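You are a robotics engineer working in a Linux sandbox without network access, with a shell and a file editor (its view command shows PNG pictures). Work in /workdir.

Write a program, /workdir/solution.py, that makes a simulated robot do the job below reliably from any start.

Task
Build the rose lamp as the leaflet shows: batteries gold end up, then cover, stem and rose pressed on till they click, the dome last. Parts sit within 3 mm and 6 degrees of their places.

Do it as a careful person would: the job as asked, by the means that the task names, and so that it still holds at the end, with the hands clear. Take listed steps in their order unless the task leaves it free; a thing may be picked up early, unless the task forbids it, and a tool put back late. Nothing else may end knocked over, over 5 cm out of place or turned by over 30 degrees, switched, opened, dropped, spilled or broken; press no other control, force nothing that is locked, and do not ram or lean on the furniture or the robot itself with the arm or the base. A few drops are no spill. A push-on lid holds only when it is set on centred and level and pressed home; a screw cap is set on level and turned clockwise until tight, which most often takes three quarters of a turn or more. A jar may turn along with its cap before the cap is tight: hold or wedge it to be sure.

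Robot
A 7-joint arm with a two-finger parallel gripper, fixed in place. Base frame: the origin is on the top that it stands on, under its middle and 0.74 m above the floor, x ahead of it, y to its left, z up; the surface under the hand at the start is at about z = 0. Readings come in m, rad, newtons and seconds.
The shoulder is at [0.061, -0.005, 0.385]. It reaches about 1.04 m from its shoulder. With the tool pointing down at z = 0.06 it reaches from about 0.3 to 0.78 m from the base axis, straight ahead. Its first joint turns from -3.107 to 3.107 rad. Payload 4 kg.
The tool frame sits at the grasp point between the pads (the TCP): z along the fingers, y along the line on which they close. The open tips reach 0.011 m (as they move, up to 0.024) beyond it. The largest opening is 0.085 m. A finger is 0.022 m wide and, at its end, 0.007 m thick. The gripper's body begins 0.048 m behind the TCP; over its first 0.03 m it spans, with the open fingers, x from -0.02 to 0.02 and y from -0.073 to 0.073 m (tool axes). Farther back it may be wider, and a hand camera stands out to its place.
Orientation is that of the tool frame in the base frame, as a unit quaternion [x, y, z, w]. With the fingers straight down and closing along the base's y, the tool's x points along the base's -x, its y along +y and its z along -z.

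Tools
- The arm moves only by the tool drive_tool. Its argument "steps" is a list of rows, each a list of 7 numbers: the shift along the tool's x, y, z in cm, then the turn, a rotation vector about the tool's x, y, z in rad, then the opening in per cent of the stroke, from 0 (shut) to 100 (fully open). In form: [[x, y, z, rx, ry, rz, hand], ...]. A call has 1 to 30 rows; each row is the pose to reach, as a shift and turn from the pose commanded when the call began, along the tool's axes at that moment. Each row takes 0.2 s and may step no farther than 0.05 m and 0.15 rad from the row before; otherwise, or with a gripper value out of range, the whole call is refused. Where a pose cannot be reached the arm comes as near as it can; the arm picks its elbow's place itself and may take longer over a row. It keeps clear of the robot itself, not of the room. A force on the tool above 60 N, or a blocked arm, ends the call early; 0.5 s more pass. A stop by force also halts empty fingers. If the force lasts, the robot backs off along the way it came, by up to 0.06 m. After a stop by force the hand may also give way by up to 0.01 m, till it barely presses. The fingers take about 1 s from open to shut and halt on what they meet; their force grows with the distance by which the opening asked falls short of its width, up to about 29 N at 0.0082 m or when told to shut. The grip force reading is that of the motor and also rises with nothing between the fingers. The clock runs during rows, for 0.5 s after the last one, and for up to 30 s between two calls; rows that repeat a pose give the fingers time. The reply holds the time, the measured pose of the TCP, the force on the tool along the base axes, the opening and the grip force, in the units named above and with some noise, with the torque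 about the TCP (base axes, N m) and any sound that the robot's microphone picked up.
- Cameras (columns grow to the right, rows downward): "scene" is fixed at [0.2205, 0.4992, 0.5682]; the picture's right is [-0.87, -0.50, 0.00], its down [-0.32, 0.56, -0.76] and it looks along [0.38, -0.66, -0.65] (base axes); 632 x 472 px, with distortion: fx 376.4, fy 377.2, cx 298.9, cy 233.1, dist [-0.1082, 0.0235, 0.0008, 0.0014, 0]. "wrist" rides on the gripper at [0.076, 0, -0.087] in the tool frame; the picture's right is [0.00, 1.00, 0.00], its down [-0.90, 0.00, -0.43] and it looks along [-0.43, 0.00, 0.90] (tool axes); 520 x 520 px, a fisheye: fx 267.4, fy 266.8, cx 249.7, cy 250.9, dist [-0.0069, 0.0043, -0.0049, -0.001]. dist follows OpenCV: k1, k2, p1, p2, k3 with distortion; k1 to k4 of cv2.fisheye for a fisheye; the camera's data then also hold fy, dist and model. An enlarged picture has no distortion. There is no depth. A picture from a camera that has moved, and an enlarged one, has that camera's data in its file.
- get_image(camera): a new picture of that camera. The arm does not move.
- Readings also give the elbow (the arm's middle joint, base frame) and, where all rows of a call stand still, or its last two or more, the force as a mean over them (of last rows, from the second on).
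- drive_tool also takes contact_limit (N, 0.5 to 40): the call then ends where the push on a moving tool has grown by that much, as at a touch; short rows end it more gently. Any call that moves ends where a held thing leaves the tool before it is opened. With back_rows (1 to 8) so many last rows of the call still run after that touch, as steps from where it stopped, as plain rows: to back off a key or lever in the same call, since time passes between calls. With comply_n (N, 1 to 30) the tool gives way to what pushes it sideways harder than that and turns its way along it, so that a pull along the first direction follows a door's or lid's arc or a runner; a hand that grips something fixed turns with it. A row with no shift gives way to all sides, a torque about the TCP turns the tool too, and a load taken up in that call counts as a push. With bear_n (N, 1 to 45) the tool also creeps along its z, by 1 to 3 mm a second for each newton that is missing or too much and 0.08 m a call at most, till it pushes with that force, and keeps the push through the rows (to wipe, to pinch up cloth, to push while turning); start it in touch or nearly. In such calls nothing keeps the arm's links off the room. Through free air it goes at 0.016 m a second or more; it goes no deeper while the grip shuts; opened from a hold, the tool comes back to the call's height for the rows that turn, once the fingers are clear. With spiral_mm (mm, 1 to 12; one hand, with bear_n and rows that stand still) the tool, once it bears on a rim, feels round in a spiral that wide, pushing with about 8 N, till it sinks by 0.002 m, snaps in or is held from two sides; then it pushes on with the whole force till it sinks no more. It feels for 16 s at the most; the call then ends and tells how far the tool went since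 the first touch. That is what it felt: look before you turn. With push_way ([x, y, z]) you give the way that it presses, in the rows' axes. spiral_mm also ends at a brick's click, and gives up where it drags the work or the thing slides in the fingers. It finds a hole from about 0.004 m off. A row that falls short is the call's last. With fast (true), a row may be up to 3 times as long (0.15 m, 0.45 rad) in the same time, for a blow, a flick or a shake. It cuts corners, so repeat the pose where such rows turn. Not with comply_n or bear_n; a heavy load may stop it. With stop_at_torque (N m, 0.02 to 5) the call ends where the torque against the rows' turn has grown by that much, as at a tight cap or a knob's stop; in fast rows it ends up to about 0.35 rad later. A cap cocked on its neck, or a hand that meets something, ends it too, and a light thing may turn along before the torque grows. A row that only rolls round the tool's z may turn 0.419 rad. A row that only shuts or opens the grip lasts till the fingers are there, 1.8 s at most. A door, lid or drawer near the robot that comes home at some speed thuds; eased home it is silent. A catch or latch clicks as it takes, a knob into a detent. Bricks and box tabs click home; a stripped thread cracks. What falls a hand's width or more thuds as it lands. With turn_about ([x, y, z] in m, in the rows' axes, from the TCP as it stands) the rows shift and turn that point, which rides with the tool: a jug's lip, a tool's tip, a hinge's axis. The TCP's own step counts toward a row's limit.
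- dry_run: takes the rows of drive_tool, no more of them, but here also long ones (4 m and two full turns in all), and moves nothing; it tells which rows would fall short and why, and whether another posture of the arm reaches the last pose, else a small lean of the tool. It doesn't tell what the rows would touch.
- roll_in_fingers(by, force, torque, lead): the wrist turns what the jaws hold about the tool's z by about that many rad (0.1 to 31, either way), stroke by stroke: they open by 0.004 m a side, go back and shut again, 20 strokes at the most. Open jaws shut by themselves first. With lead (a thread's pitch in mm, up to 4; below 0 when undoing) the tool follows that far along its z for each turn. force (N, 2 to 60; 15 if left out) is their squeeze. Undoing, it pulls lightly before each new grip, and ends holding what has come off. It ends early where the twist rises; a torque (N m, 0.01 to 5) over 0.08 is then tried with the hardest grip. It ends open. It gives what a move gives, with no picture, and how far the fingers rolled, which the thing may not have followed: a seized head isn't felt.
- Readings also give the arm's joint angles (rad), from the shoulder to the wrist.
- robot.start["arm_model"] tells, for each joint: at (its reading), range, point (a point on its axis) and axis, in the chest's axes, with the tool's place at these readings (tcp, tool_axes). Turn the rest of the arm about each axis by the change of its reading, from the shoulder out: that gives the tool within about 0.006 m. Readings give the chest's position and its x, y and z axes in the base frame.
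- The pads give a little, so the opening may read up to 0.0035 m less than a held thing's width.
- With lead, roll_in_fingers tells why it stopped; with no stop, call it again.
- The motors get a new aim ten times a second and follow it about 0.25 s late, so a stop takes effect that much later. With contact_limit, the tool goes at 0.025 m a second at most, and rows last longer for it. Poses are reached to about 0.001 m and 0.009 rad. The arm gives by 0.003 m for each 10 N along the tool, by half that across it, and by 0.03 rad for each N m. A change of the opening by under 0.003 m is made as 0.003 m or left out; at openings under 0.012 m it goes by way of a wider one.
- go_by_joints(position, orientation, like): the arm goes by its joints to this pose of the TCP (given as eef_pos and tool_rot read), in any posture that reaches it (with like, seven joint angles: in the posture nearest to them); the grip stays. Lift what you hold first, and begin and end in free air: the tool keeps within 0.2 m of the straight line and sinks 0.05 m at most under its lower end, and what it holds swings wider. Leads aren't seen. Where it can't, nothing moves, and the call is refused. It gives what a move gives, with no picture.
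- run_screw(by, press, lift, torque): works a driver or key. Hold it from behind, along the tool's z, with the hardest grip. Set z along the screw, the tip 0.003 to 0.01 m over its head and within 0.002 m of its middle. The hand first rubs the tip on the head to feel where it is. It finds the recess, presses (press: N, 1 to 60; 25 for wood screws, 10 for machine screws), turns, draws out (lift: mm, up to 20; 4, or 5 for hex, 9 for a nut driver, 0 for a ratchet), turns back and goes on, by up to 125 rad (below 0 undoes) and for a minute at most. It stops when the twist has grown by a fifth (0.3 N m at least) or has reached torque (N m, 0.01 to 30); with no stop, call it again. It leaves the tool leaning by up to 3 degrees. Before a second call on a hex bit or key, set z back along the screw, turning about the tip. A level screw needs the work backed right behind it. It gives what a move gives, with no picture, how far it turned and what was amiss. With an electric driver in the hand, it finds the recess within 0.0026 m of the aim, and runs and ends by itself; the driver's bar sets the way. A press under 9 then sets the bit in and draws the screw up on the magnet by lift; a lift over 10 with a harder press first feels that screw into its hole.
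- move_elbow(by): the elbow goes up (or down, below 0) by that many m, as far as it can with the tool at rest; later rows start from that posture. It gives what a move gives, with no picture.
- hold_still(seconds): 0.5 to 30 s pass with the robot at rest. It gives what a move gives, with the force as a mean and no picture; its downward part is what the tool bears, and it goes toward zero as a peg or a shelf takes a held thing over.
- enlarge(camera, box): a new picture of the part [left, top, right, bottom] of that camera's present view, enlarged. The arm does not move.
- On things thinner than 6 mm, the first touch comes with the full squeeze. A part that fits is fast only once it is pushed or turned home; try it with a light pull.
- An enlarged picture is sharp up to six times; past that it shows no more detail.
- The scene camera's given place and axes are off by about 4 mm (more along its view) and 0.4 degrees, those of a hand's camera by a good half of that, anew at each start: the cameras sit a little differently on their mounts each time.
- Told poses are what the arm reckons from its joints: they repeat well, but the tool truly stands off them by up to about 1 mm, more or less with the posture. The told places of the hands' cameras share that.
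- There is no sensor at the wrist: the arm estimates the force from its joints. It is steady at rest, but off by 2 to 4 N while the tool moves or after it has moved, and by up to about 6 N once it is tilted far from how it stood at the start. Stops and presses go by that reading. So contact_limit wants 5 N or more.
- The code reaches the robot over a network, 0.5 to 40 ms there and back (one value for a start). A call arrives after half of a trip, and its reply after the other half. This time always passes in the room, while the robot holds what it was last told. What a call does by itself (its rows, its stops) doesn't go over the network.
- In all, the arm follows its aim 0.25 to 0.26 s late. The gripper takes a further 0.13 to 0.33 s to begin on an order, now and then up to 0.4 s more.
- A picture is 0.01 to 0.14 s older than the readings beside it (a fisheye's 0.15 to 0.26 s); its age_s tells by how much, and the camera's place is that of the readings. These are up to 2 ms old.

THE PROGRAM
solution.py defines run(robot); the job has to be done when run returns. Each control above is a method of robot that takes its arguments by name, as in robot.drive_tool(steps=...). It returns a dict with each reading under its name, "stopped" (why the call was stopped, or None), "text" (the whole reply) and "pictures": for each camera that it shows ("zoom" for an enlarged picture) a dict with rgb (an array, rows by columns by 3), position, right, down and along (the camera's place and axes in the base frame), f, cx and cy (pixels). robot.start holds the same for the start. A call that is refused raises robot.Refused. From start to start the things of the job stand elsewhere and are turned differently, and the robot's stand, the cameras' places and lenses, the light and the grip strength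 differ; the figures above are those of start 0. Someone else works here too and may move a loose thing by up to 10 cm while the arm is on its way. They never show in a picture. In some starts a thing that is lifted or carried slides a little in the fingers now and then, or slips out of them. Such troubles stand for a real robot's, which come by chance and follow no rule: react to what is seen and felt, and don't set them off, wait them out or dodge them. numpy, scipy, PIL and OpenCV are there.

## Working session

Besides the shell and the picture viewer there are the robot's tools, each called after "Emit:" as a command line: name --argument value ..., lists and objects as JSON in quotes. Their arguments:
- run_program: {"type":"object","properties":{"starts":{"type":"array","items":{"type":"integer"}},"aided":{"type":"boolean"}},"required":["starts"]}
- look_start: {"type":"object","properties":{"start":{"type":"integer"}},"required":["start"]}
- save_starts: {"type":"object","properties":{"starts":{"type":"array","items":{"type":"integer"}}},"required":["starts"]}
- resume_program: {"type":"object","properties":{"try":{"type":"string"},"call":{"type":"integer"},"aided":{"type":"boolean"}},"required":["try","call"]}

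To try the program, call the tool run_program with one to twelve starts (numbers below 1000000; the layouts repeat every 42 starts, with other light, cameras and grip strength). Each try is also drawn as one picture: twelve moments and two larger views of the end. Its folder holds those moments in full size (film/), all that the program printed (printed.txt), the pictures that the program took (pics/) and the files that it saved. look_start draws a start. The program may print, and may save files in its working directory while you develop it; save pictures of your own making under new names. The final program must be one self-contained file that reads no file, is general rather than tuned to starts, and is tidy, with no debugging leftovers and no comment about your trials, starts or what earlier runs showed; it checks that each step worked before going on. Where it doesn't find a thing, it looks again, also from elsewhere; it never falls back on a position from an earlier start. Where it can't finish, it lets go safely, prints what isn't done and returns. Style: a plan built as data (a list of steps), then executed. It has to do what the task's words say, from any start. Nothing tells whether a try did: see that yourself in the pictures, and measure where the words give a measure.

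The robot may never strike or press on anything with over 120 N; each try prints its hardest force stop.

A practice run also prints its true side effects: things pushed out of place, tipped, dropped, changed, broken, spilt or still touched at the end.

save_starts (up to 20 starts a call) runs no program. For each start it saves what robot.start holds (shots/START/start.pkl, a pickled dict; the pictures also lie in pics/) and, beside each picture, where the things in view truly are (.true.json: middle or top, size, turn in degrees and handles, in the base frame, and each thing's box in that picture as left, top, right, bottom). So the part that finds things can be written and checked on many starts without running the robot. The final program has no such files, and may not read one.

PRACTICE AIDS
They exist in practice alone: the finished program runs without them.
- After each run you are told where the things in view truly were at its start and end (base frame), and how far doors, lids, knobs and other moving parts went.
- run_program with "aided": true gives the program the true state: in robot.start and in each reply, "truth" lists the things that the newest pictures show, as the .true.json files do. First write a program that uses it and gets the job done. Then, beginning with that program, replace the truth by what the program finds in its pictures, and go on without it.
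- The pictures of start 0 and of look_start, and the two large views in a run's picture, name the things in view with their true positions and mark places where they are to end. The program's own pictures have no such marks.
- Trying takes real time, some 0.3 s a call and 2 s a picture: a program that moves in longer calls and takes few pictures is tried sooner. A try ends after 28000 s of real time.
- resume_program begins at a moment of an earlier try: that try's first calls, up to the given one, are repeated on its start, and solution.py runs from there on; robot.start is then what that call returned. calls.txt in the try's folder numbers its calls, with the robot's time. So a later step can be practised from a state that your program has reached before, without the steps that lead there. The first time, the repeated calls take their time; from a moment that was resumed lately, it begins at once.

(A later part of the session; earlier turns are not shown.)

```bash
cd /workdir && cat src/e_kit.py src/f_find.py
```

```text
# ---------------------------------------------------------------- the kit (shapes in mm, from each part's foot)

FELT, DECK, BOARD_TOP = 0.034, 0.040, 0.018
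BOARD = np.array([0.1, 0.145, 0.0])  # half its size
BOARD_SHAPE = Shape(*[(colour, skin((-0.1, 0.1, -0.145, 0.145, z), (-0.1, 0.1, -0.145, 0.145, BOARD_TOP), 0.025), 0)
                      for colour, z in (("plywood", 0.0), ("board", BOARD_TOP))])
WELLS = [0.0175 * level(rad(t)) for t in (90, 210, 330)]
SLOTS = [np.array([x, 0.0, 0.0]) for x in (-0.038, 0.038)]

# colours: those that it is found by; the first of them lies round the height `middle`
# bulk:    blocks (half x, half y, from z, to z) and cylinders (radius, from z, to z) that enclose it
# rests:   each way that it can rest: the tilt, the height of its foot, the turn about its own axis
#          and whether it is steady enough to be put down so
# sockets: the depth of the holes that take it, by the height of their rims
Kind = namedtuple("Kind", "count shape colours middle bulk rests sockets grips")
Rest = namedtuple("Rest", "tilt foot turn steady", defaults=[0, True])

# The pads close on a `width` and should touch between the heights `span`. Their tips stay within the
# heights `window` and, coming from the side, pass the axis by `depth` at most. `turn` (degrees about
# the axis) is the closing line's; None closes on the two ends. The fingers' angle to the axis lies in `pitches`.
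Grip = namedtuple("Grip", "width span window depth turn pitches", defaults=[0, (0, 180)])

KIT = {
    "base": Kind(
        1, Shape(barrel("brown", (62, 0), (63, 3), (63, 10), (58, 25.5)), barrel("brown", (47.5, 25.5), (47.5, 34)),
                 disc("green", 47.5, 34), barrel("hole", (26.2, 34), (26.2, 40)), disc("grey", 26.2, 40),
                 *[disc("hole", 7.4, 40.01, 1, 1000 * well[:2]) for well in WELLS],
                 *[block("hole", (1000 * x - 1.6, -5, 34.01), (1000 * x + 1.6, 5, 34.01), 1) for x, _, _ in SLOTS]),
        ("green", "brown"), 34, [(63, 0, 27), (47.5, 27, 34), (26.2, 34, 40)], [Rest(0, 0)], {}, []),
    "dome": Kind(
        1, Shape(barrel("glass", (51.2, 6), (51.2, 85), (50.3, 92.9), (47.6, 99.9), (43.1, 106), (37.1, 111.3),
                        (29.6, 115.6), (21, 118.7), (11.2, 120.7)), barrel("", (55, -3), (55, 7)),
                 barrel("brass", (52, 0), (52, 4)), disc("mouth", 49.5, 4), disc("mouth", 49.5, -0.01, -1),
                 barrel("gold", (5.9, 121), (4.5, 130)), barrel("gold", (8, 130), (10, 132), (10, 141), (8, 143))),
        ("gold",), 134, [(52, 0, 100), (42, 100, 115), (25, 115, 121), (10, 121, 143)],
        [Rest(0, 0), Rest(90, 52, steady=False)], {}, [Grip(20, (131, 142), (125, 200), 20, 0, (0, 90))]),
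    "cover": Kind(
        1, Shape(barrel("green", (29.3, 0), (29.3, 26.8), (27.7, 30.6), (24.8, 34), (14, 36.3)),
                 disc("gold", 5.4, 36.4), disc("dark", 26.8, -0.01, -1)),
        ("green", "gold", "dark"), 18, [(30, 0, 37)], [Rest(0, 0), Rest(90, 30), Rest(180, 37)], {},
        [Grip(60, (8, 28), (10, 30), 20)]),
    "rose": Kind(
        1, Shape(barrel("green", (9, 0), (9, 11)), disc("hole", 2.7, -0.01, -1),
                 barrel("red", (9, 11), (14.5, 13.5), (19.5, 19.5), (21.8, 30), (11, 37), (3, 38))),
        ("red", "green"), 26, [(9, 0, 11), (21.5, 11, 40)],
        [Rest(0, 0), Rest(59, 7.7), Rest(83, 17.5), Rest(128, 35), Rest(180, 40)], {},
        [Grip(43, (22, 34), (17, 38), 18)]),
    "leaf": Kind(
        2, Shape(sheet("green", [(7.2, 22.8), (10.3, 26.6), (14.2, 31.8), (17.3, 37.8), (19.4, 44.3), (20.1, 50.8),
                                 (19.5, 57.8), (17.7, 64.6), (13.6, 72), (6.8, 67.1), (2.4, 61.3), (0, 57.1)]),
                 block("green", (-2, -7, 12), (2, 7, 26)), block("green", (-1.3, -4.6, 0), (1.3, 4.6, 12))),
        ("green",), 43, [(2, 7, 0, 26), (3, 20, 26, 62), (3, 17, 62, 72)],
        [Rest(90, 2), Rest(72, 4.6, 90), Rest(0, 0, steady=False)], {BOARD_TOP: 12, FELT: 12},
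        [Grip(2, (52, 62), (52, 200), 20, 90), Grip(40, (44, 56), (25, 200), 1.7, 0, (0, 60)),
         Grip(14, (13, 22), (-9, 22), 1.7, 0, (70, 180))]),
    "battery": Kind(
        3, Shape(barrel("navy", (6.5, 0), (7, 0.6), (7, 33)), barrel("gold", (7, 33), (7, 48.6)),
                 disc("shine", 6.95, 48.6), barrel("steel", (2.6, 49), (2.6, 50.4))),
        ("gold", "navy"), 41, [(7, 0, 50.5)], [Rest(0, 0), Rest(90, 7), Rest(180, 50.5)], {BOARD_TOP: 14, DECK: 34},
        [Grip(14, (37, 49), (37, 200), 5.5), Grip(14, (12, 44), (12, 48), 5.5), Grip(50.5, None, None, 5.5, None)]),
    "stem": Kind(
        1, Shape(barrel("steel", (2.3, 0), (2.9, 0.8), (2.9, 11)), barrel("green", (6, 11), (6, 31), (5.5, 33)),
                 barrel("white", (2.5, 33), (2.5, 42.6), (1.5, 43.8))),
        ("green",), 22, [(3, 0, 11), (6, 11, 33), (2.5, 33, 44)],
        [Rest(90, 6), Rest(0, 0, steady=False), Rest(180, 44, steady=False)], {BOARD_TOP: 11},
        [Grip(12, (16, 32), (17, 200), 4.5), Grip(12, (14, 32), (13.5, 200), 4.5), Grip(12, (14, 32), (13.5, 200), 2.5),
         Grip(44, None, None, 4.5, None)]),
}


class Thing:
    """A part of the kit, its pose and the height of what it rests on."""

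    def __init__(self, name, pose, floor=0.0):
        self.name, self.kind, self.pose, self.floor = name, KIT[name], pose, floor
        self.seat = None  # its pose on the base, once it is fitted
        self.views = []  # the close pictures that its pose was measured in
        self.misses = 0  # how often it was reached for in vain

    @property
    def middle(self):
        return self.pose.at([0, 0, self.kind.middle / 1000])

    @property
    def length(self):
        return self.kind.bulk[-1][-1] / 1000

    @property
    def centre(self):
        return self.pose.at([0, 0, self.length / 2])

    @property
    def lies(self):
        return abs(self.pose.axis[2]) < 0.7

    @property
    def toppled(self):
        return self.name == "dome" and self.lies

    @property
    def radius(self):
        """That of a ball round its centre that holds it."""
        return np.hypot(self.length / 2, max(max(piece[:-2]) for piece in self.kind.bulk) / 1000)

    def blocks(self):
        for *half, low, high in self.kind.bulk:
            yield (np.array([-half[0], -half[-1], low]) / 1000, np.array([half[0], half[-1], high]) / 1000,
                   len(half) == 1)

    def solids(self):
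        return [solid(self.pose, *piece) for piece in self.blocks()]

    def points(self):
        """Points on its bulk, in its own axes."""
        return np.vstack([skin((-x, x, -y, y, low[2]), (-x, x, -y, y, z), 0.012, rounded)
                          for low, (x, y, z), rounded in self.blocks()])


# ---------------------------------------------------------------- finding things

CELL = 0.005
GRID = np.stack(np.meshgrid(np.arange(-0.2, 1.15, CELL), np.arange(-1.0, 1.0, CELL), [0.0]), -1)[:, :, 0]


def map_of(views, colour, height=0.0):
    """A colour as seen from straight above, for what lies at this height."""
    total, count = np.zeros((2, *GRID.shape[:2]), np.float32)
    for view in views:
        pixels = view.pixels(GRID + height * UP)
        seen = view.shows(pixels) * sample(view.clear().astype(np.float32), pixels)
        total += seen * sample(view.colour(colour), pixels)
        count += seen
    return total / np.maximum(count, 1)


def match_plate(image, fields, yaws):
    """Where a pattern of rectangles (weight, x from, x to, y from, y to) fits a map best, and how well."""
    reach = int(np.hypot(*np.abs(np.array(fields)[:, 1:].reshape(-1, 2, 2)).max(axis=(0, 2))) / CELL) + 1
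    offsets = CELL * np.stack(np.meshgrid(*[np.arange(-reach, reach + 1)] * 2, [0]), -1)[:, :, 0]

    def best_at(yaw):
        x, y, _ = np.moveaxis(offsets @ rot_z(yaw), -1, 0)
        pattern = sum(w * soft(np.minimum(x - x0, x1 - x), CELL / 2) * soft(np.minimum(y - y0, y1 - y), CELL / 2)
                      for w, x0, x1, y0, y1 in fields)
        score = cv2.filter2D(image, -1, pattern / pattern.clip(0).sum(), borderType=cv2.BORDER_CONSTANT)
        cell = np.unravel_index(score.argmax(), score.shape)
        return score[cell], yaw, cell

    _, yaw, _ = max(map(best_at, yaws))
    score, yaw, cell = max(map(best_at, yaw + rad(np.arange(-4, 5))))
    return Pose(GRID[cell], rot_z(yaw)), score


def find_board(views):
    x, y, _ = BOARD
    fields = [(2, -x, x, -y, y), (-1, -x - 0.03, x + 0.03, -y - 0.03, y + 0.03)]
    return match_plate(map_of(views, "board", BOARD_TOP), fields, rad(np.arange(0, 180, 6)))


def find_table(views):
    """The cells of the grid that belong to the table's top."""
    wood = cv2.morphologyEx((map_of(views, "table") > 0.5).astype(np.uint8), cv2.MORPH_CLOSE, np.ones((3, 3)))
    borders, _ = cv2.findContours(wood, cv2.RETR_EXTERNAL, cv2.CHAIN_APPROX_NONE)
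    return cv2.fillPoly(np.zeros_like(wood), sorted(borders, key=cv2.contourArea)[-1:], 1)


def find_leaflet(views, table, board):
    """The middle of the leaflet's lower edge, with y pointing to its back. It stands at one end of the board."""
    within = np.zeros_like(table)
    if table.any():
        cv2.fillConvexPoly(within, cv2.convexHull(cv2.findNonZero(table)), 1)
    within = cv2.erode(within, np.ones((5, 5))) * (np.linalg.norm(GRID - board.p, axis=2) < 0.5)
    fields = [(2, -0.21, 0.21, 0, 0.04), (-1, -0.25, 0.25, -0.03, 0.04)]
    under = np.all(np.abs(board.inv().at(GRID)[..., :2]) < BOARD[:2], axis=2)
    image = np.where(table | under, -1, within * map_of(views, "paper")).astype(np.float32)
    return match_plate(image / 2, fields, board.yaw + np.add.outer([0, np.pi], rad(np.arange(-18, 19, 6))).ravel())


class Search:
    """Looks for parts in some pictures, leaving out what the known things account for."""

    def __init__(self, room, views, known):
        self.room, self.views, self.known = room, views, list(known)
        self.masks = {}

    def free(self, view, colour):
        """The pixels in which a colour is not accounted for."""
        if (view, colour) not in self.masks:
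            taken = np.zeros(view.rgb.shape[:2], np.uint8)
            for thing in self.known:
                if colour in thing.kind.colours and (thing.middle - view.pose.p) @ view.pose.axis > 0.03:
                    window, labels = thing.kind.shape.stamp(view, thing.pose, thing.floor)
                    width = 1 + 2 * int(1 + 0.002 * view.f[0] / np.linalg.norm(thing.middle - view.pose.p))
                    mine = (thing.kind.shape.colours == colour)[labels].astype(np.uint8)
                    taken[window] |= cv2.dilate(mine, np.ones((width, width), np.uint8))
            self.masks[view, colour] = view.clear() & (taken == 0)
        return self.masks[view, colour]

    def agreement(self, thing, view):
        """How well the colours in a picture agree with a thing, from 0 to 1; None where it can't tell."""
        if not view.shows(view.pixels(thing.middle), 8):
            return None
        shape = thing.kind.shape
        window, labels = shape.stamp(view, thing.pose, thing.floor)
        both = either = shown = drawn = 0
        for colour in thing.kind.colours:
            mine = (shape.colours == colour)[labels]
            free = self.free(view, colour)[window] & ~shape.vague[labels]
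            seen = view.colour(colour)[window] * free
            area, overlap = np.count_nonzero(mine & free), seen[mine].sum()
            both, either = both + overlap, either + area + seen.sum() - overlap
            shown, drawn = shown + area, drawn + np.count_nonzero(mine)
        return both / either if shown > max(10, 0.4 * drawn) else None

    def likeness(self, thing):
        """The agreement over all pictures, leaving out the worst few: there it may be hidden."""
        scores = sorted(s for s in (self.agreement(thing, view) for view in self.views) if s is not None)
        scores = scores[len(scores) // 3:]
        return sum(scores) / max(len(scores), min(2, len(self.views)))

    def blobs(self, view, kind):
        """The middles of the patches in a picture that have the colour and about the size of a kind."""
        colour = kind.colours[0]
        mask = ((view.colour(colour) > 0.4) & self.free(view, colour)).astype(np.uint8)
        _, _, stats, centres = cv2.connectedComponentsWithStats(mask)
        spots = view.ground(centres[1:], kind.middle / 1000)
        size = np.sqrt(stats[1:, cv2.CC_STAT_AREA]) * np.linalg.norm(spots - view.pose.p, axis=1) / view.f[0]
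        return centres[1:][(size > max(0.005, 0.6e-3 * kind.bulk[-1][0])) & (size < 0.11) & (stats[1:, -1] > 12)]

    def dome_heading(self, knob):
        """The way (degrees) in which a toppled dome points, by where the pictures show its brass rim."""
        rim = ring(0.052, 0.002 - KIT["dome"].middle / 1000) @ rot_y(np.pi / 2).T
        rims, gold = knob + rim @ turns_about_z(360).transpose(0, 2, 1), 0
        for view in self.views:
            pixels = view.pixels(rims)
            gold += np.sum(view.shows(pixels) * sample(view.colour("gold"), pixels), axis=1)
        return np.argmax(gold)

    def guesses(self, name, view, pixel):
        """For each way that a part may rest under a pixel: the part, turned in the ways that differ."""
        kind = KIT[name]
        for floor in (0.0, BOARD_TOP, FELT, DECK):
            sunk = [Rest(0, -kind.sockets[floor])] if floor in kind.sockets else []
            for tilt, foot, turn, _ in kind.rests + sunk:
                R = rot_y(rad(tilt)) @ rot_z(rad(turn))
                spot = view.ground(pixel, floor + (foot + kind.middle * R[2, 2]) / 1000)
                toppled = name == "dome" and tilt > 0  # its knob would pass for the end of a battery
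                if not self.room.may_rest(spot, floor) or (toppled and not self.room.covered):
                    continue
                yaws = np.arange(0, 360, 30) if tilt % 180 else np.arange(0, 180, 22.5) if name == "leaf" else [0]
                turned = [rot_z(yaw) @ R for yaw in rad([self.dome_heading(spot)] if toppled else yaws)]
                yield [Thing(name, Pose(spot - R[:, 2] * kind.middle / 1000, R), floor) for R in turned]

    def polish(self, thing, propped=False):
        """Shifts and turns a guess for as long as it gets more likely; one that may be propped is also tilted."""
        best = self.likeness(thing)
        turns = thing.name == "leaf" or abs(thing.pose.axis[2]) < 0.95
        moves = np.diag([0.002, 0.002, 0.002, 0.16, 0.16, 0.16])[[True, True, propped, propped, propped, turns]]
        for scale, move, sign in product((1, 1, 0.5) * (1 + propped), moves, (1, -1)):
            step = Pose(scale * sign * move[:3], spin(scale * sign * move[3:]))
            for _ in range(4):
                about = Pose(thing.middle)
                other = Thing(thing.name, about @ step @ about.inv() @ thing.pose, thing.floor)
                score = self.likeness(other)
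                if score <= best:
                    break
                best, thing = score, other
        return best, thing

    def candidates(self, name, near=None, radius=0.03):
        """The likely places of a kind, best first, each with its likeness."""
        found, tried = [], set()
        for view in self.views:
            for pixel in self.blobs(view, KIT[name]):
                for turned in self.guesses(name, view, pixel):
                    spot = turned[0].middle
                    cell = (*np.round(spot / [0.004, 0.004, 0.001]), round(turned[0].pose.axis[2], 1))
                    if cell in tried or (near is not None and np.linalg.norm((spot - near)[:2]) > radius):
                        continue
                    score, k = max((self.agreement(thing, view) or 0, k) for k, thing in enumerate(turned))
                    if score > 0.15:
                        tried.add(cell)
                        found.append((self.likeness(turned[k]), turned[k]))
        chosen = []
        for score, thing in sorted(found, key=lambda pair: -pair[0]):
            if score > 0.12 and len(chosen) < 4 + 2 * KIT[name].count and not any(
                    np.all(np.abs(thing.middle - other.middle) < [0.01, 0.01, 0.001])
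                    and abs(thing.pose.axis[2] - other.pose.axis[2]) < 0.2 for other in chosen):
                chosen.append(thing)
        return sorted(map(self.polish, chosen), key=lambda pair: -pair[0])

    def accept(self, thing):
        self.known.append(thing)
        self.masks = {key: mask for key, mask in self.masks.items() if key[1] not in thing.kind.colours}
```

```bash
cd /workdir && cat src/b_arm.py; cat dev/topple.py dev/hooks.py
```

```text
# ---------------------------------------------------------------- the arm

STROKE = 0.085
PAD = 0.011  # half the width of a finger
CAMERA = Pose([0.076, 0, -0.087], rot_y(-np.arcsin(0.43)) @ rot_z(np.pi / 2))


def tip_reach(opening):
    """How far the fingertips reach beyond the TCP; they swing forward as they shut."""
    return np.sqrt(0.0575 ** 2 - (opening / 2 - 0.0057) ** 2) - 0.0333


def hand_blocks(opening):
    """What the camera sees of the fingers and the palm, as blocks in the tool's axes."""
    y, z = opening / 2, tip_reach(opening)
    links = ((PAD, 0.007, 0.0, 0.038), (0.009, 0.014, 0.006, 0.04), (0.015, 0.031, 0.036, 0.06))
    blocks = [((-x, side * y, z - far), (x, side * (y + thick), z - near))
              for side in (-1, 1) for x, thick, near, far in links]
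    return blocks + [((-0.02, -0.073, -0.095), (0.02, 0.073, -0.048))]


@lru_cache(maxsize=None)
def hand_points(opening):
    """Points on the hand, its camera and the wrist, and the room that each of them needs (drawn in mm)."""
    y, z = 500 * opening, 1000 * tip_reach(opening)
    wide = 63 + 0.25 * y
    finger = [(skin((-11, 11, y, y + 7, z), (-11, 11, y, y + 7, z - 38), 5), 0),
              (skin((-7.5, 7.5, y + 7, y + 13, z - 6.5), (-13.5, 13.5, y + 7, y + 32, z - 45), 6), 0),
              (skin((-14, 14, y, y + 32, z - 45), (-20, 20, 0, wide, -70), 9), 1),
              (skin((-20, 20, 0, wide, -70), (-20, 20, 0, wide - 8, -88), 10), 1)]
    parts = finger + [(points * [1, -1, 1], room) for points, room in finger] + [
        (skin((-12, 12, -20, 20, -48), (-38, 38, -40, 40, -100), 9, True), 1),
        (skin((-38, 38, -38, 38, -100), (-38, 38, -38, 38, -200), 14, True), 3),
        (skin((-42, 42, -42, 42, -200), (-50, 50, -50, 50, -360), 22, True), 8),
        (skin((-55, -30, -18, 18, -84), (-55, -30, -18, 18, -121), 10), 1),
        (skin((72, 90, -15, 15, -83), (58, 98, -15, 15, -100), 9), 2),
        (skin((50, 98, -15, 15, -105), (33, 85, -15, 15, -125), 12), 2),
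        (skin((33, 79, -46, 46, -132), (33, 79, -46, 46, -173), 14), 3)]
    return (np.vstack([points for points, _ in parts]) / 1000,
            np.concatenate([np.full(len(points), room / 1000) for points, room in parts]))


class Chain:
    """Closed-form kinematics of the arm with its elbow straight up."""

    def __init__(self, start):
        model = start["arm_model"]
        points = np.array(model["point"])
        self.shoulder = np.array(start["chest position"]) + [points[0][0], points[0][1], 0.0]
        self.upper = np.linalg.norm(points[3] - points[1])
        self.fore = np.linalg.norm(points[5] - points[3])
        self.hand = np.linalg.norm(np.array(model["tcp"]) - points[5])
        self.low, self.high = np.array(model["range"]).T

    def pose(self, q):
        R = rot_z(q[0]) @ rot_y(q[1])
        p = self.shoulder + self.upper * R[:, 2]
        R = R @ rot_z(-q[2]) @ rot_y(q[3])
        p = p + self.fore * R[:, 2]
        R = R @ rot_z(-q[4]) @ rot_y(q[5]) @ rot_z(np.pi - q[6])
        return Pose(p + self.hand * R[:, 2], R)

    def joints(self, pose):
        """Joint angles for a tool pose, or None beyond the reach."""
        w = pose.p - self.hand * pose.axis - self.shoulder
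        far = np.linalg.norm(w)
        bend = (far ** 2 - self.upper ** 2 - self.fore ** 2) / (2 * self.upper * self.fore)
        if abs(bend) >= 1:
            return None
        q1, q4 = np.arctan2(w[1], w[0]), np.arccos(bend)
        q2 = np.arccos(w[2] / far) - np.arctan2(self.fore * np.sin(q4), self.upper + self.fore * bend)
        M = (rot_z(q1) @ rot_y(q2 + q4)).T @ pose.R
        return np.array([q1, q2, 0.0, q4, -np.arctan2(M[1, 2], M[0, 2]), np.arccos(np.clip(M[2, 2], -1, 1)),
                         wrap(np.pi - np.arctan2(M[2, 1], -M[2, 0]))])

    def stretch(self, pose):
        """The share of the arm's length that a pose takes."""
        return np.linalg.norm(pose.p - self.hand * pose.axis - self.shoulder) / (self.upper + self.fore)

    def ease(self, pose):
        """How far (rad) a pose is from the ends of the joints and from singular postures."""
        q = self.joints(pose)
        if q is None:
            return -1.0
        wrist = pose.p - self.hand * pose.axis - self.shoulder
        return min(np.min(q - self.low), np.min(self.high - q), q[3] - 0.25, q[5] - 0.15, 2.2 - abs(q[4]),
                   1.9 - abs(q[0]), 5 * (np.hypot(*wrist[:2]) - 0.2))

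    def elbow(self, q):
        return self.shoulder + self.upper * (rot_z(q[0]) @ rot_y(q[1]))[:, 2]

    def forearm(self, pose):
        """Points from the elbow to the wrist."""
        return np.linspace(self.elbow(self.joints(pose)), pose.p - self.hand * pose.axis, 9)

    def stray(self, q):
        """How far the elbow is from its highest place."""
        upright = self.joints(self.pose(q))
        return 0.0 if upright is None else np.linalg.norm(self.elbow(q) - self.elbow(upright))

    def nearest(self, q, pose):
        """The joint angles in which the arm, moving them as little as it can, gets from q to a pose nearby."""
        def towards(other):
            return np.concatenate([other.p - now.p, turn_of(other.R @ now.R.T)])

        now = self.pose(q)
        slope = np.column_stack([towards(self.pose(q + 1e-5 * e)) / 1e-5 for e in np.eye(7)])
        return q + np.linalg.pinv(slope, 0.01) @ towards(pose)

    def inward(self, point):
        """The heading from a point to the arm's base."""
        return float(np.arctan2(self.shoulder[1] - point[1], self.shoulder[0] - point[0]))

    def arc(self, a, b, qa=None):
        """Poses from a to b along which the joints turn evenly and the height changes evenly."""
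        qa, qb = self.joints(a) if qa is None else qa, self.joints(b)
        if qa is None or qb is None:
            return None
        n = 1 + int(np.abs(qb - qa).max() / 0.25)
        while True:
            shares = np.linspace(0, 1, n + 1)
            path = [self.pose(qa + s * (qb - qa)) for s in shares]
            path = [pose.raised(a.p[2] + s * (b.p[2] - a.p[2]) - pose.p[2]) for s, pose in zip(shares, path)]
            longest = max(max(np.linalg.norm(u.p - v.p) / 0.035, np.linalg.norm(turn_of(u.R.T @ v.R)) / 0.13)
                          for u, v in zip(path, path[1:]))
            if longest <= 1:
                return path[1:]
            n = int(n * longest) + 1


class Arm:
    """Moves the tool through poses and keeps the newest readings."""

    def __init__(self, robot):
        self.robot = robot
        self.chain = Chain(robot.start)
        self.now = robot.start
        self.asked = STROKE
        self.clicked = False
        self.knocks = 0

    @property
    def pose(self):
        return Pose(self.now["eef_pos"], Rotation.from_quat(self.now["tool_rot"]).as_matrix())

    @property
    def q(self):
        return np.array(self.now["joint angles"])

    @property
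    def opening(self):
        return self.now["opening"]

    def take(self, reply):
        """Keeps the readings of a move. Tells why it was stopped, if it was."""
        self.now = reply
        self.clicked |= any(sound in str(reply.get("heard")) for sound in ("snap", "click"))
        if "left the tool" in (reply["stopped"] or ""):
            raise Trouble("the part slipped out of the fingers")
        return reply["stopped"]

    def drive(self, poses, **options):
        """One call through the poses."""
        back = self.pose.inv()
        hand = float(np.clip(100 * self.asked / STROKE, 0, 100))
        steps = [[*map(float, 100 * step.p), *map(float, turn_of(step.R)), hand] for step in (back @ p for p in poses)]
        return self.take(self.robot.drive_tool(steps=steps, **options))

    def follow(self, path):
        """Drives through the poses, in as few calls as the rows' limits allow.
        Where the arm meets something, it goes back a little."""
        while path:
            here = self.pose
            path = line(here, path[0], 0.048, 0.145) + path[1:]
            n = 1
            while n < min(30, len(path)) and np.linalg.norm(turn_of(here.R.T @ path[n].R)) < 2.9:
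                n += 1
            if self.drive(path[:n]):
                why, way = self.now["stopped"], [here] + path[:n]
                reached = np.argmin([np.linalg.norm(pose.at(CAMERA.p) - self.pose.at(CAMERA.p)) for pose in way])
                self.knocks += 1
                self.drive(line(self.pose, way[max(reached - 2, 0)]))
                raise Blocked("the arm was " + why)
            path = path[n:]

    def sweep(self, path, leeway):
        """Follows a path that turns the tool in free air only. The elbow strays as the tool turns, and is
        brought back up before it has strayed farther than the leeway."""
        q, done = self.q, 0
        for k, (pose, after) in enumerate(zip(path, path[1:]), 1):
            q = self.chain.nearest(self.chain.nearest(q, pose), after)
            if self.chain.stray(q) > leeway and not np.allclose(pose.R, after.R, atol=1e-3):
                self.follow(path[done:k])
                self.raise_elbow()
                q, done = self.q, k
        self.follow(path[done:])

    def go(self, pose, stride=0.03):
        self.follow(line(self.pose, pose, stride) + [pose])

    def settle(self, pose):
        """Goes to a pose nearby as exactly as the arm can."""
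        self.go(pose, 0.01)
        for _ in range(3):
            if np.linalg.norm(self.pose.p - pose.p) > 0.0003:
                self.follow([pose] * 2)

    def bear(self, force, path=None, **options):
        """Pushes straight down with this force, for a while or along a path."""
        way = [float(x) for x in -self.pose.R[2]]
        return self.drive(path or [self.pose] * 10, bear_n=force, push_way=way, **options)

    def feel(self, pose, limit, stride):
        """Creeps toward a pose till the push on the tool has grown by the limit. Tells whether it did."""
        path = line(self.pose, pose, stride) + [pose]
        return any(self.drive(path[k:k + 30], contact_limit=limit) for k in range(0, len(path), 30))

    def raise_elbow(self):
        """Brings the elbow back up. The tool swings by a few millimetres meanwhile."""
        if self.chain.stray(self.q) > 0.08:
            self.take(self.robot.move_elbow(by=0.3))
        upright = self.chain.joints(self.pose)
        if self.chain.stray(self.q) > 0.012 and abs(upright[6] - self.q[6]) < np.pi:
            with suppress(self.robot.Refused):
                self.take(self.robot.go_by_joints(position=self.now["eef_pos"], orientation=self.now["tool_rot"],
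                                                  like=[float(x) for x in upright]))

    def grip(self, opening):
        self.asked = min(opening, STROKE)
        self.drive([self.pose] * 2)
        return self.opening

# ---- test: only the dome step; the dome is first let fall, tilted, somewhere near the lamp
Room.covered=True
PLAN[:]=PLAN[-1:]
_deliver=Builder.deliver
def deliver(s,step):
    if s.room.held.name=='dome' and not G.get('did'):
        G['did']=True; rng=np.random.default_rng(int(1e7*abs(s.room.board.p[0]))%100000); arm,room=s.arm,s.room
        for _ in range(200):
            spots=room.free_spots(room.held); spot=spots[rng.integers(len(spots))]+[*rng.normal(0,0.04,2),0]
            tilt=rng.uniform(1.0,1.45); R=spin(tilt*level(rng.uniform(0,6.28)))
            pose=Pose(spot+(0.052*np.sin(tilt)+rng.uniform(0.01,0.04))*UP-R[:,2]*[1,1,0]*0.04,R)
            st=Planner(room,room.held).stance(room.grasp,pose); path=st and room.route(arm.pose,st.tool,arm.opening)
            if path: break
        s.scout.travel(st.tool,path); arm.grip(0.05); s.scout.rise(0.05); arm.grip(0.0); log('DROPPED',1000*pose.p,pose.axis*100); raise Trouble('dropped')
    return _deliver(s,step)
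Builder.deliver=deliver

# ---- development hooks
import time, traceback, pickle, os
np.set_printoptions(precision=1,suppress=True,linewidth=170)
NAMES={'base':'lamp base','dome':'lamp dome','cover':'battery cover','rose':'lamp rose','leaf':'leaf pick','battery':'battery','stem':'light stem'}
LOG=open('log.txt','w'); G={'truth':[],'n':0,'t0':time.time(),'pics':0}
def log(*a): print('[%d p%d %.0f/%.0fs]'%(G['n'],G['pics'],G.get('t',0),time.time()-G['t0']),*a,file=LOG,flush=True)
def err(th):
    c=[t for t in G['truth'] if t['name']==NAMES[th.name]]
    if not c: return ''
    t=min(c,key=lambda t:np.linalg.norm(th.centre-t['centre']))
    return 'err%s tilt %.0f/%s yaw %.0f/%s'%(1000*(th.centre-t['centre']),np.degrees(angle_between(th.pose.axis,UP)),t['tilt'],np.degrees(th.pose.yaw if abs(th.pose.axis[2])>.7 else np.arctan2(*th.pose.axis[1::-1])),t['yaw'])
class Spy:
    def __init__(s,r): s.r=r; s.start=r.start; s.Refused=r.Refused; G['truth']=r.start.get('truth',[])
    def __getattr__(s,n):
        f=getattr(s.r,n)
        def g(**k):
            r=f(**k); G['n']+=1; G['t']=r.get('t',G.get('t'))
            if r.get('pictures'): G['pics']+=1
            if r.get('pictures') and 'truth' in r: G['truth']=r['truth']
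            if 'elbow' in r and 'arm' in G:
                ch=G['arm'].chain; q=np.array(r['joint angles']); G['stray']=max(G.get('stray',0),ch.stray(q)*(G['n']>12)); R=G['room']
                if R.leaflet: G['gap']=min(G.get('gap',1),Solids(R.fixtures()[-1:]).gap(np.linspace(ch.elbow(q),ch.pose(q).p-ch.hand*ch.pose(q).axis,9)).min())
            o={a:b for a,b in k.items() if a not in('steps','push_way')}
            if n=='drive_tool' and (o or r['stopped'] or r.get('heard')):
                if 'contact_limit' not in o or r['stopped'] or r.get('heard'):
                    log('     ',n,o,'p',1000*np.array(r['eef_pos']),'F',r['contact_force'],'op %.1f'%(1000*r['opening']),(r['stopped'] or '').split(':',1)[-1].split(';')[0].replace('the force on the tool changed by as much as was asked','touch'),r.get('heard') or '')
            return r
        return g
def hook(cls,name,after=None,before=None):
    f=getattr(cls,name)
    def g(self,*a,**k):
        b=before(self,*a,**k) if before else None
        r=f(self,*a,**k)
        if after: after(self,r,b,*a,**k)
        return r
    setattr(cls,name,g)
_fit=fit_outline
def fit_outline(shape,pose,views,*a,**k):
    p,s=_fit(shape,pose,views,*a,**k); G['share']=s; G['fit']=(pose,p); G.setdefault('fits',[]).append((G['pics'],[n for n in KIT if KIT[n].shape is shape],pose.p,pose.R,p.p,p.R,s,len(views),views[0].mount.copy())); return p,s
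def st(s,room): return 'c%.1f lean %.0f roll %.0f ease %.2f op %.0f'%(s.cost,np.degrees(angle_between(s.tool.axis,-UP)),np.degrees(s.tool.R[2,1]),room.chain.ease(s.tool),1000*s.opening)
def moved(): a,b=G['fit']; return 'share %.2f moved %s rot %s'%(G['share'],1000*(b.p-a.p),np.degrees(turn_of(b.R@a.R.T)))
hook(Scout,'measure',lambda s,r,b,th: log('  measure',th.name,r,'floor',th.floor,'share %.2f'%G.get('share',0),err(th),1000*s.eye.mount if th.name=='base' else ''))
hook(Scout,'find_missing',lambda s,r,b,v: log('  found',len(v),[t.name+str(np.round(1000*t.centre).astype(int)) for t in s.room.things if t not in b],'missing',[n for n in KIT if s.room.missing(n)]),lambda s,v:list(s.room.things))
hook(Scout,'place_board',lambda s,r,b,v: log('  board',len(v),moved()))
hook(Scout,'find_fixtures',lambda s,r,b: log('fixtures',1000*s.room.board.p,np.degrees(s.room.board.yaw),1000*(s.room.board.inv()@s.room.leaflet).p))
hook(Builder,'pick',lambda s,r,b,th,m: log('  picked: last look',moved(),'op %.1f'%(1000*s.arm.opening),'g',s.arm.now['grip_force']),lambda s,th,m: log('  pick',th.name,'w%.0f'%(1000*m.grasp.width),st(m.stance,s.room),'to',1000*m.end.p))
hook(Builder,'check_hold',lambda s,r,b: log('   hold share %.2f'%G['fits'][b[1]][6],'best %.2f'%max(f[6] for f in G['fits'][b[1]:]),'moved',1000*(s.room.grasp.tool.inv().p-b[0].p),'rot',np.degrees(turn_of(s.room.grasp.tool.inv().R@b[0].R.T)),err(s.room.held)),lambda s:(s.room.grasp.tool.inv(),len(G['fits'])))
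hook(Builder,'line_up',lambda s,r,b,step,tool: (G.update(tool=r),log('   base',moved(),err(s.room.base))))
hook(Builder,'insert',lambda s,r,b,step,x: log('  inserted',s.arm.clicked,'left',1000*(s.arm.pose.p-G['tool'].p),'F',s.arm.now['contact_force']),lambda s,step,x: log('  insert',st(x,s.room)))
hook(Builder,'drag',lambda s,r,b,th,a,e: log('  dragged',1000*(s.arm.pose.p-e.p)),lambda s,th,a,e: log('  drag',th.name,1000*a.p,1000*(e.p-a.p)))
hook(Builder,'put_down',None,lambda s,m: log('  put down',st(m.stance,s.room),1000*m.end.p,m.end.axis))
hook(Builder,'inspect',lambda s,r,b,step,th,c=2: log('  seated %.1f %.1f %.1f'%(1000*r[0],1000*r[1],np.degrees(r[2])),'shares %.2f %.2f'%(G['fits'][-2][6],G['fits'][-1][6]),err(th)))

hook(Builder,'perform',None,lambda s,step: log('STEP',step.title))
def true_of(th):
    c=[t for t in G['truth'] if t['name']==NAMES[th.name]]
    return min(c,key=lambda t:np.linalg.norm(th.centre-t['centre'])) if c else None
def side(s,r,b):
    th=s.room.held; t=true_of(th); T=s.arm.pose
    if t:
        d=1000*(np.array(t['centre'])-(T@s.first_hold).at([0,0,th.length/2]))@T.R; a=np.degrees(angle_between((T@s.first_hold).axis,UP))-t['tilt']
        if np.linalg.norm(d)>2.2 or abs(a)>2.5: log('   DRIFT',th.name,d,'%.0f'%a)
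    if SIDE and th.misses<3:
        v=View(s.arm.robot.start['pictures']['scene']); k=G['pics']; c=v.pixels(th.pose.p); h=50
        c=np.clip(c,h,v.size-1-h); s.arm.robot.enlarge(camera='scene',box=[int(x) for x in (*(c-h),*(c+h))])
        G.setdefault('side',[]).append(dict(k=k,name=th.name,tool=(T.p,T.R),hold=(s.first_hold.p,s.first_hold.R),truth=t,mount=s.eye.mount.copy(),op=s.arm.opening,w=s.room.grasp.width,things=[(x.name,x.pose.p,x.pose.R) for x in s.room.things if x is not th]))
SIDE=False
hook(Builder,'check_hold',side)
hook(Arm,'__init__',lambda s,r,b,robot: G.update(arm=s))
hook(Room,'__init__',lambda s,r,b,c: G.update(room=s))
import sys, builtins
def print(*a,**k):
    if 'file' not in k and sys.exc_info()[1]: log('TROUBLE',sys.exc_info()[1])
    if 'file' in k or not (str(a[0]).startswith('Done') or a[0] in G.setdefault('said',[])): builtins.print(*a,**k)
    if 'file' not in k: G.setdefault('said',[]).append(a[0])
_run=run
def run(robot):
    try: _run(Spy(robot))
    finally:
        log('end stray %.3f'%G.get('stray',0),'shelf %.3f'%G.get('gap',0)); pickle.dump(G.get('side'),open('side.pkl','wb')); pickle.dump(G.get('fits'),open('fits.pkl','wb'))
hook(Builder,'sound',lambda s,r,b,tool,a,d: (G.update(tool=r),log('   sounded %.1f'%(1000*(r.p-tool.p)[2]))))
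```

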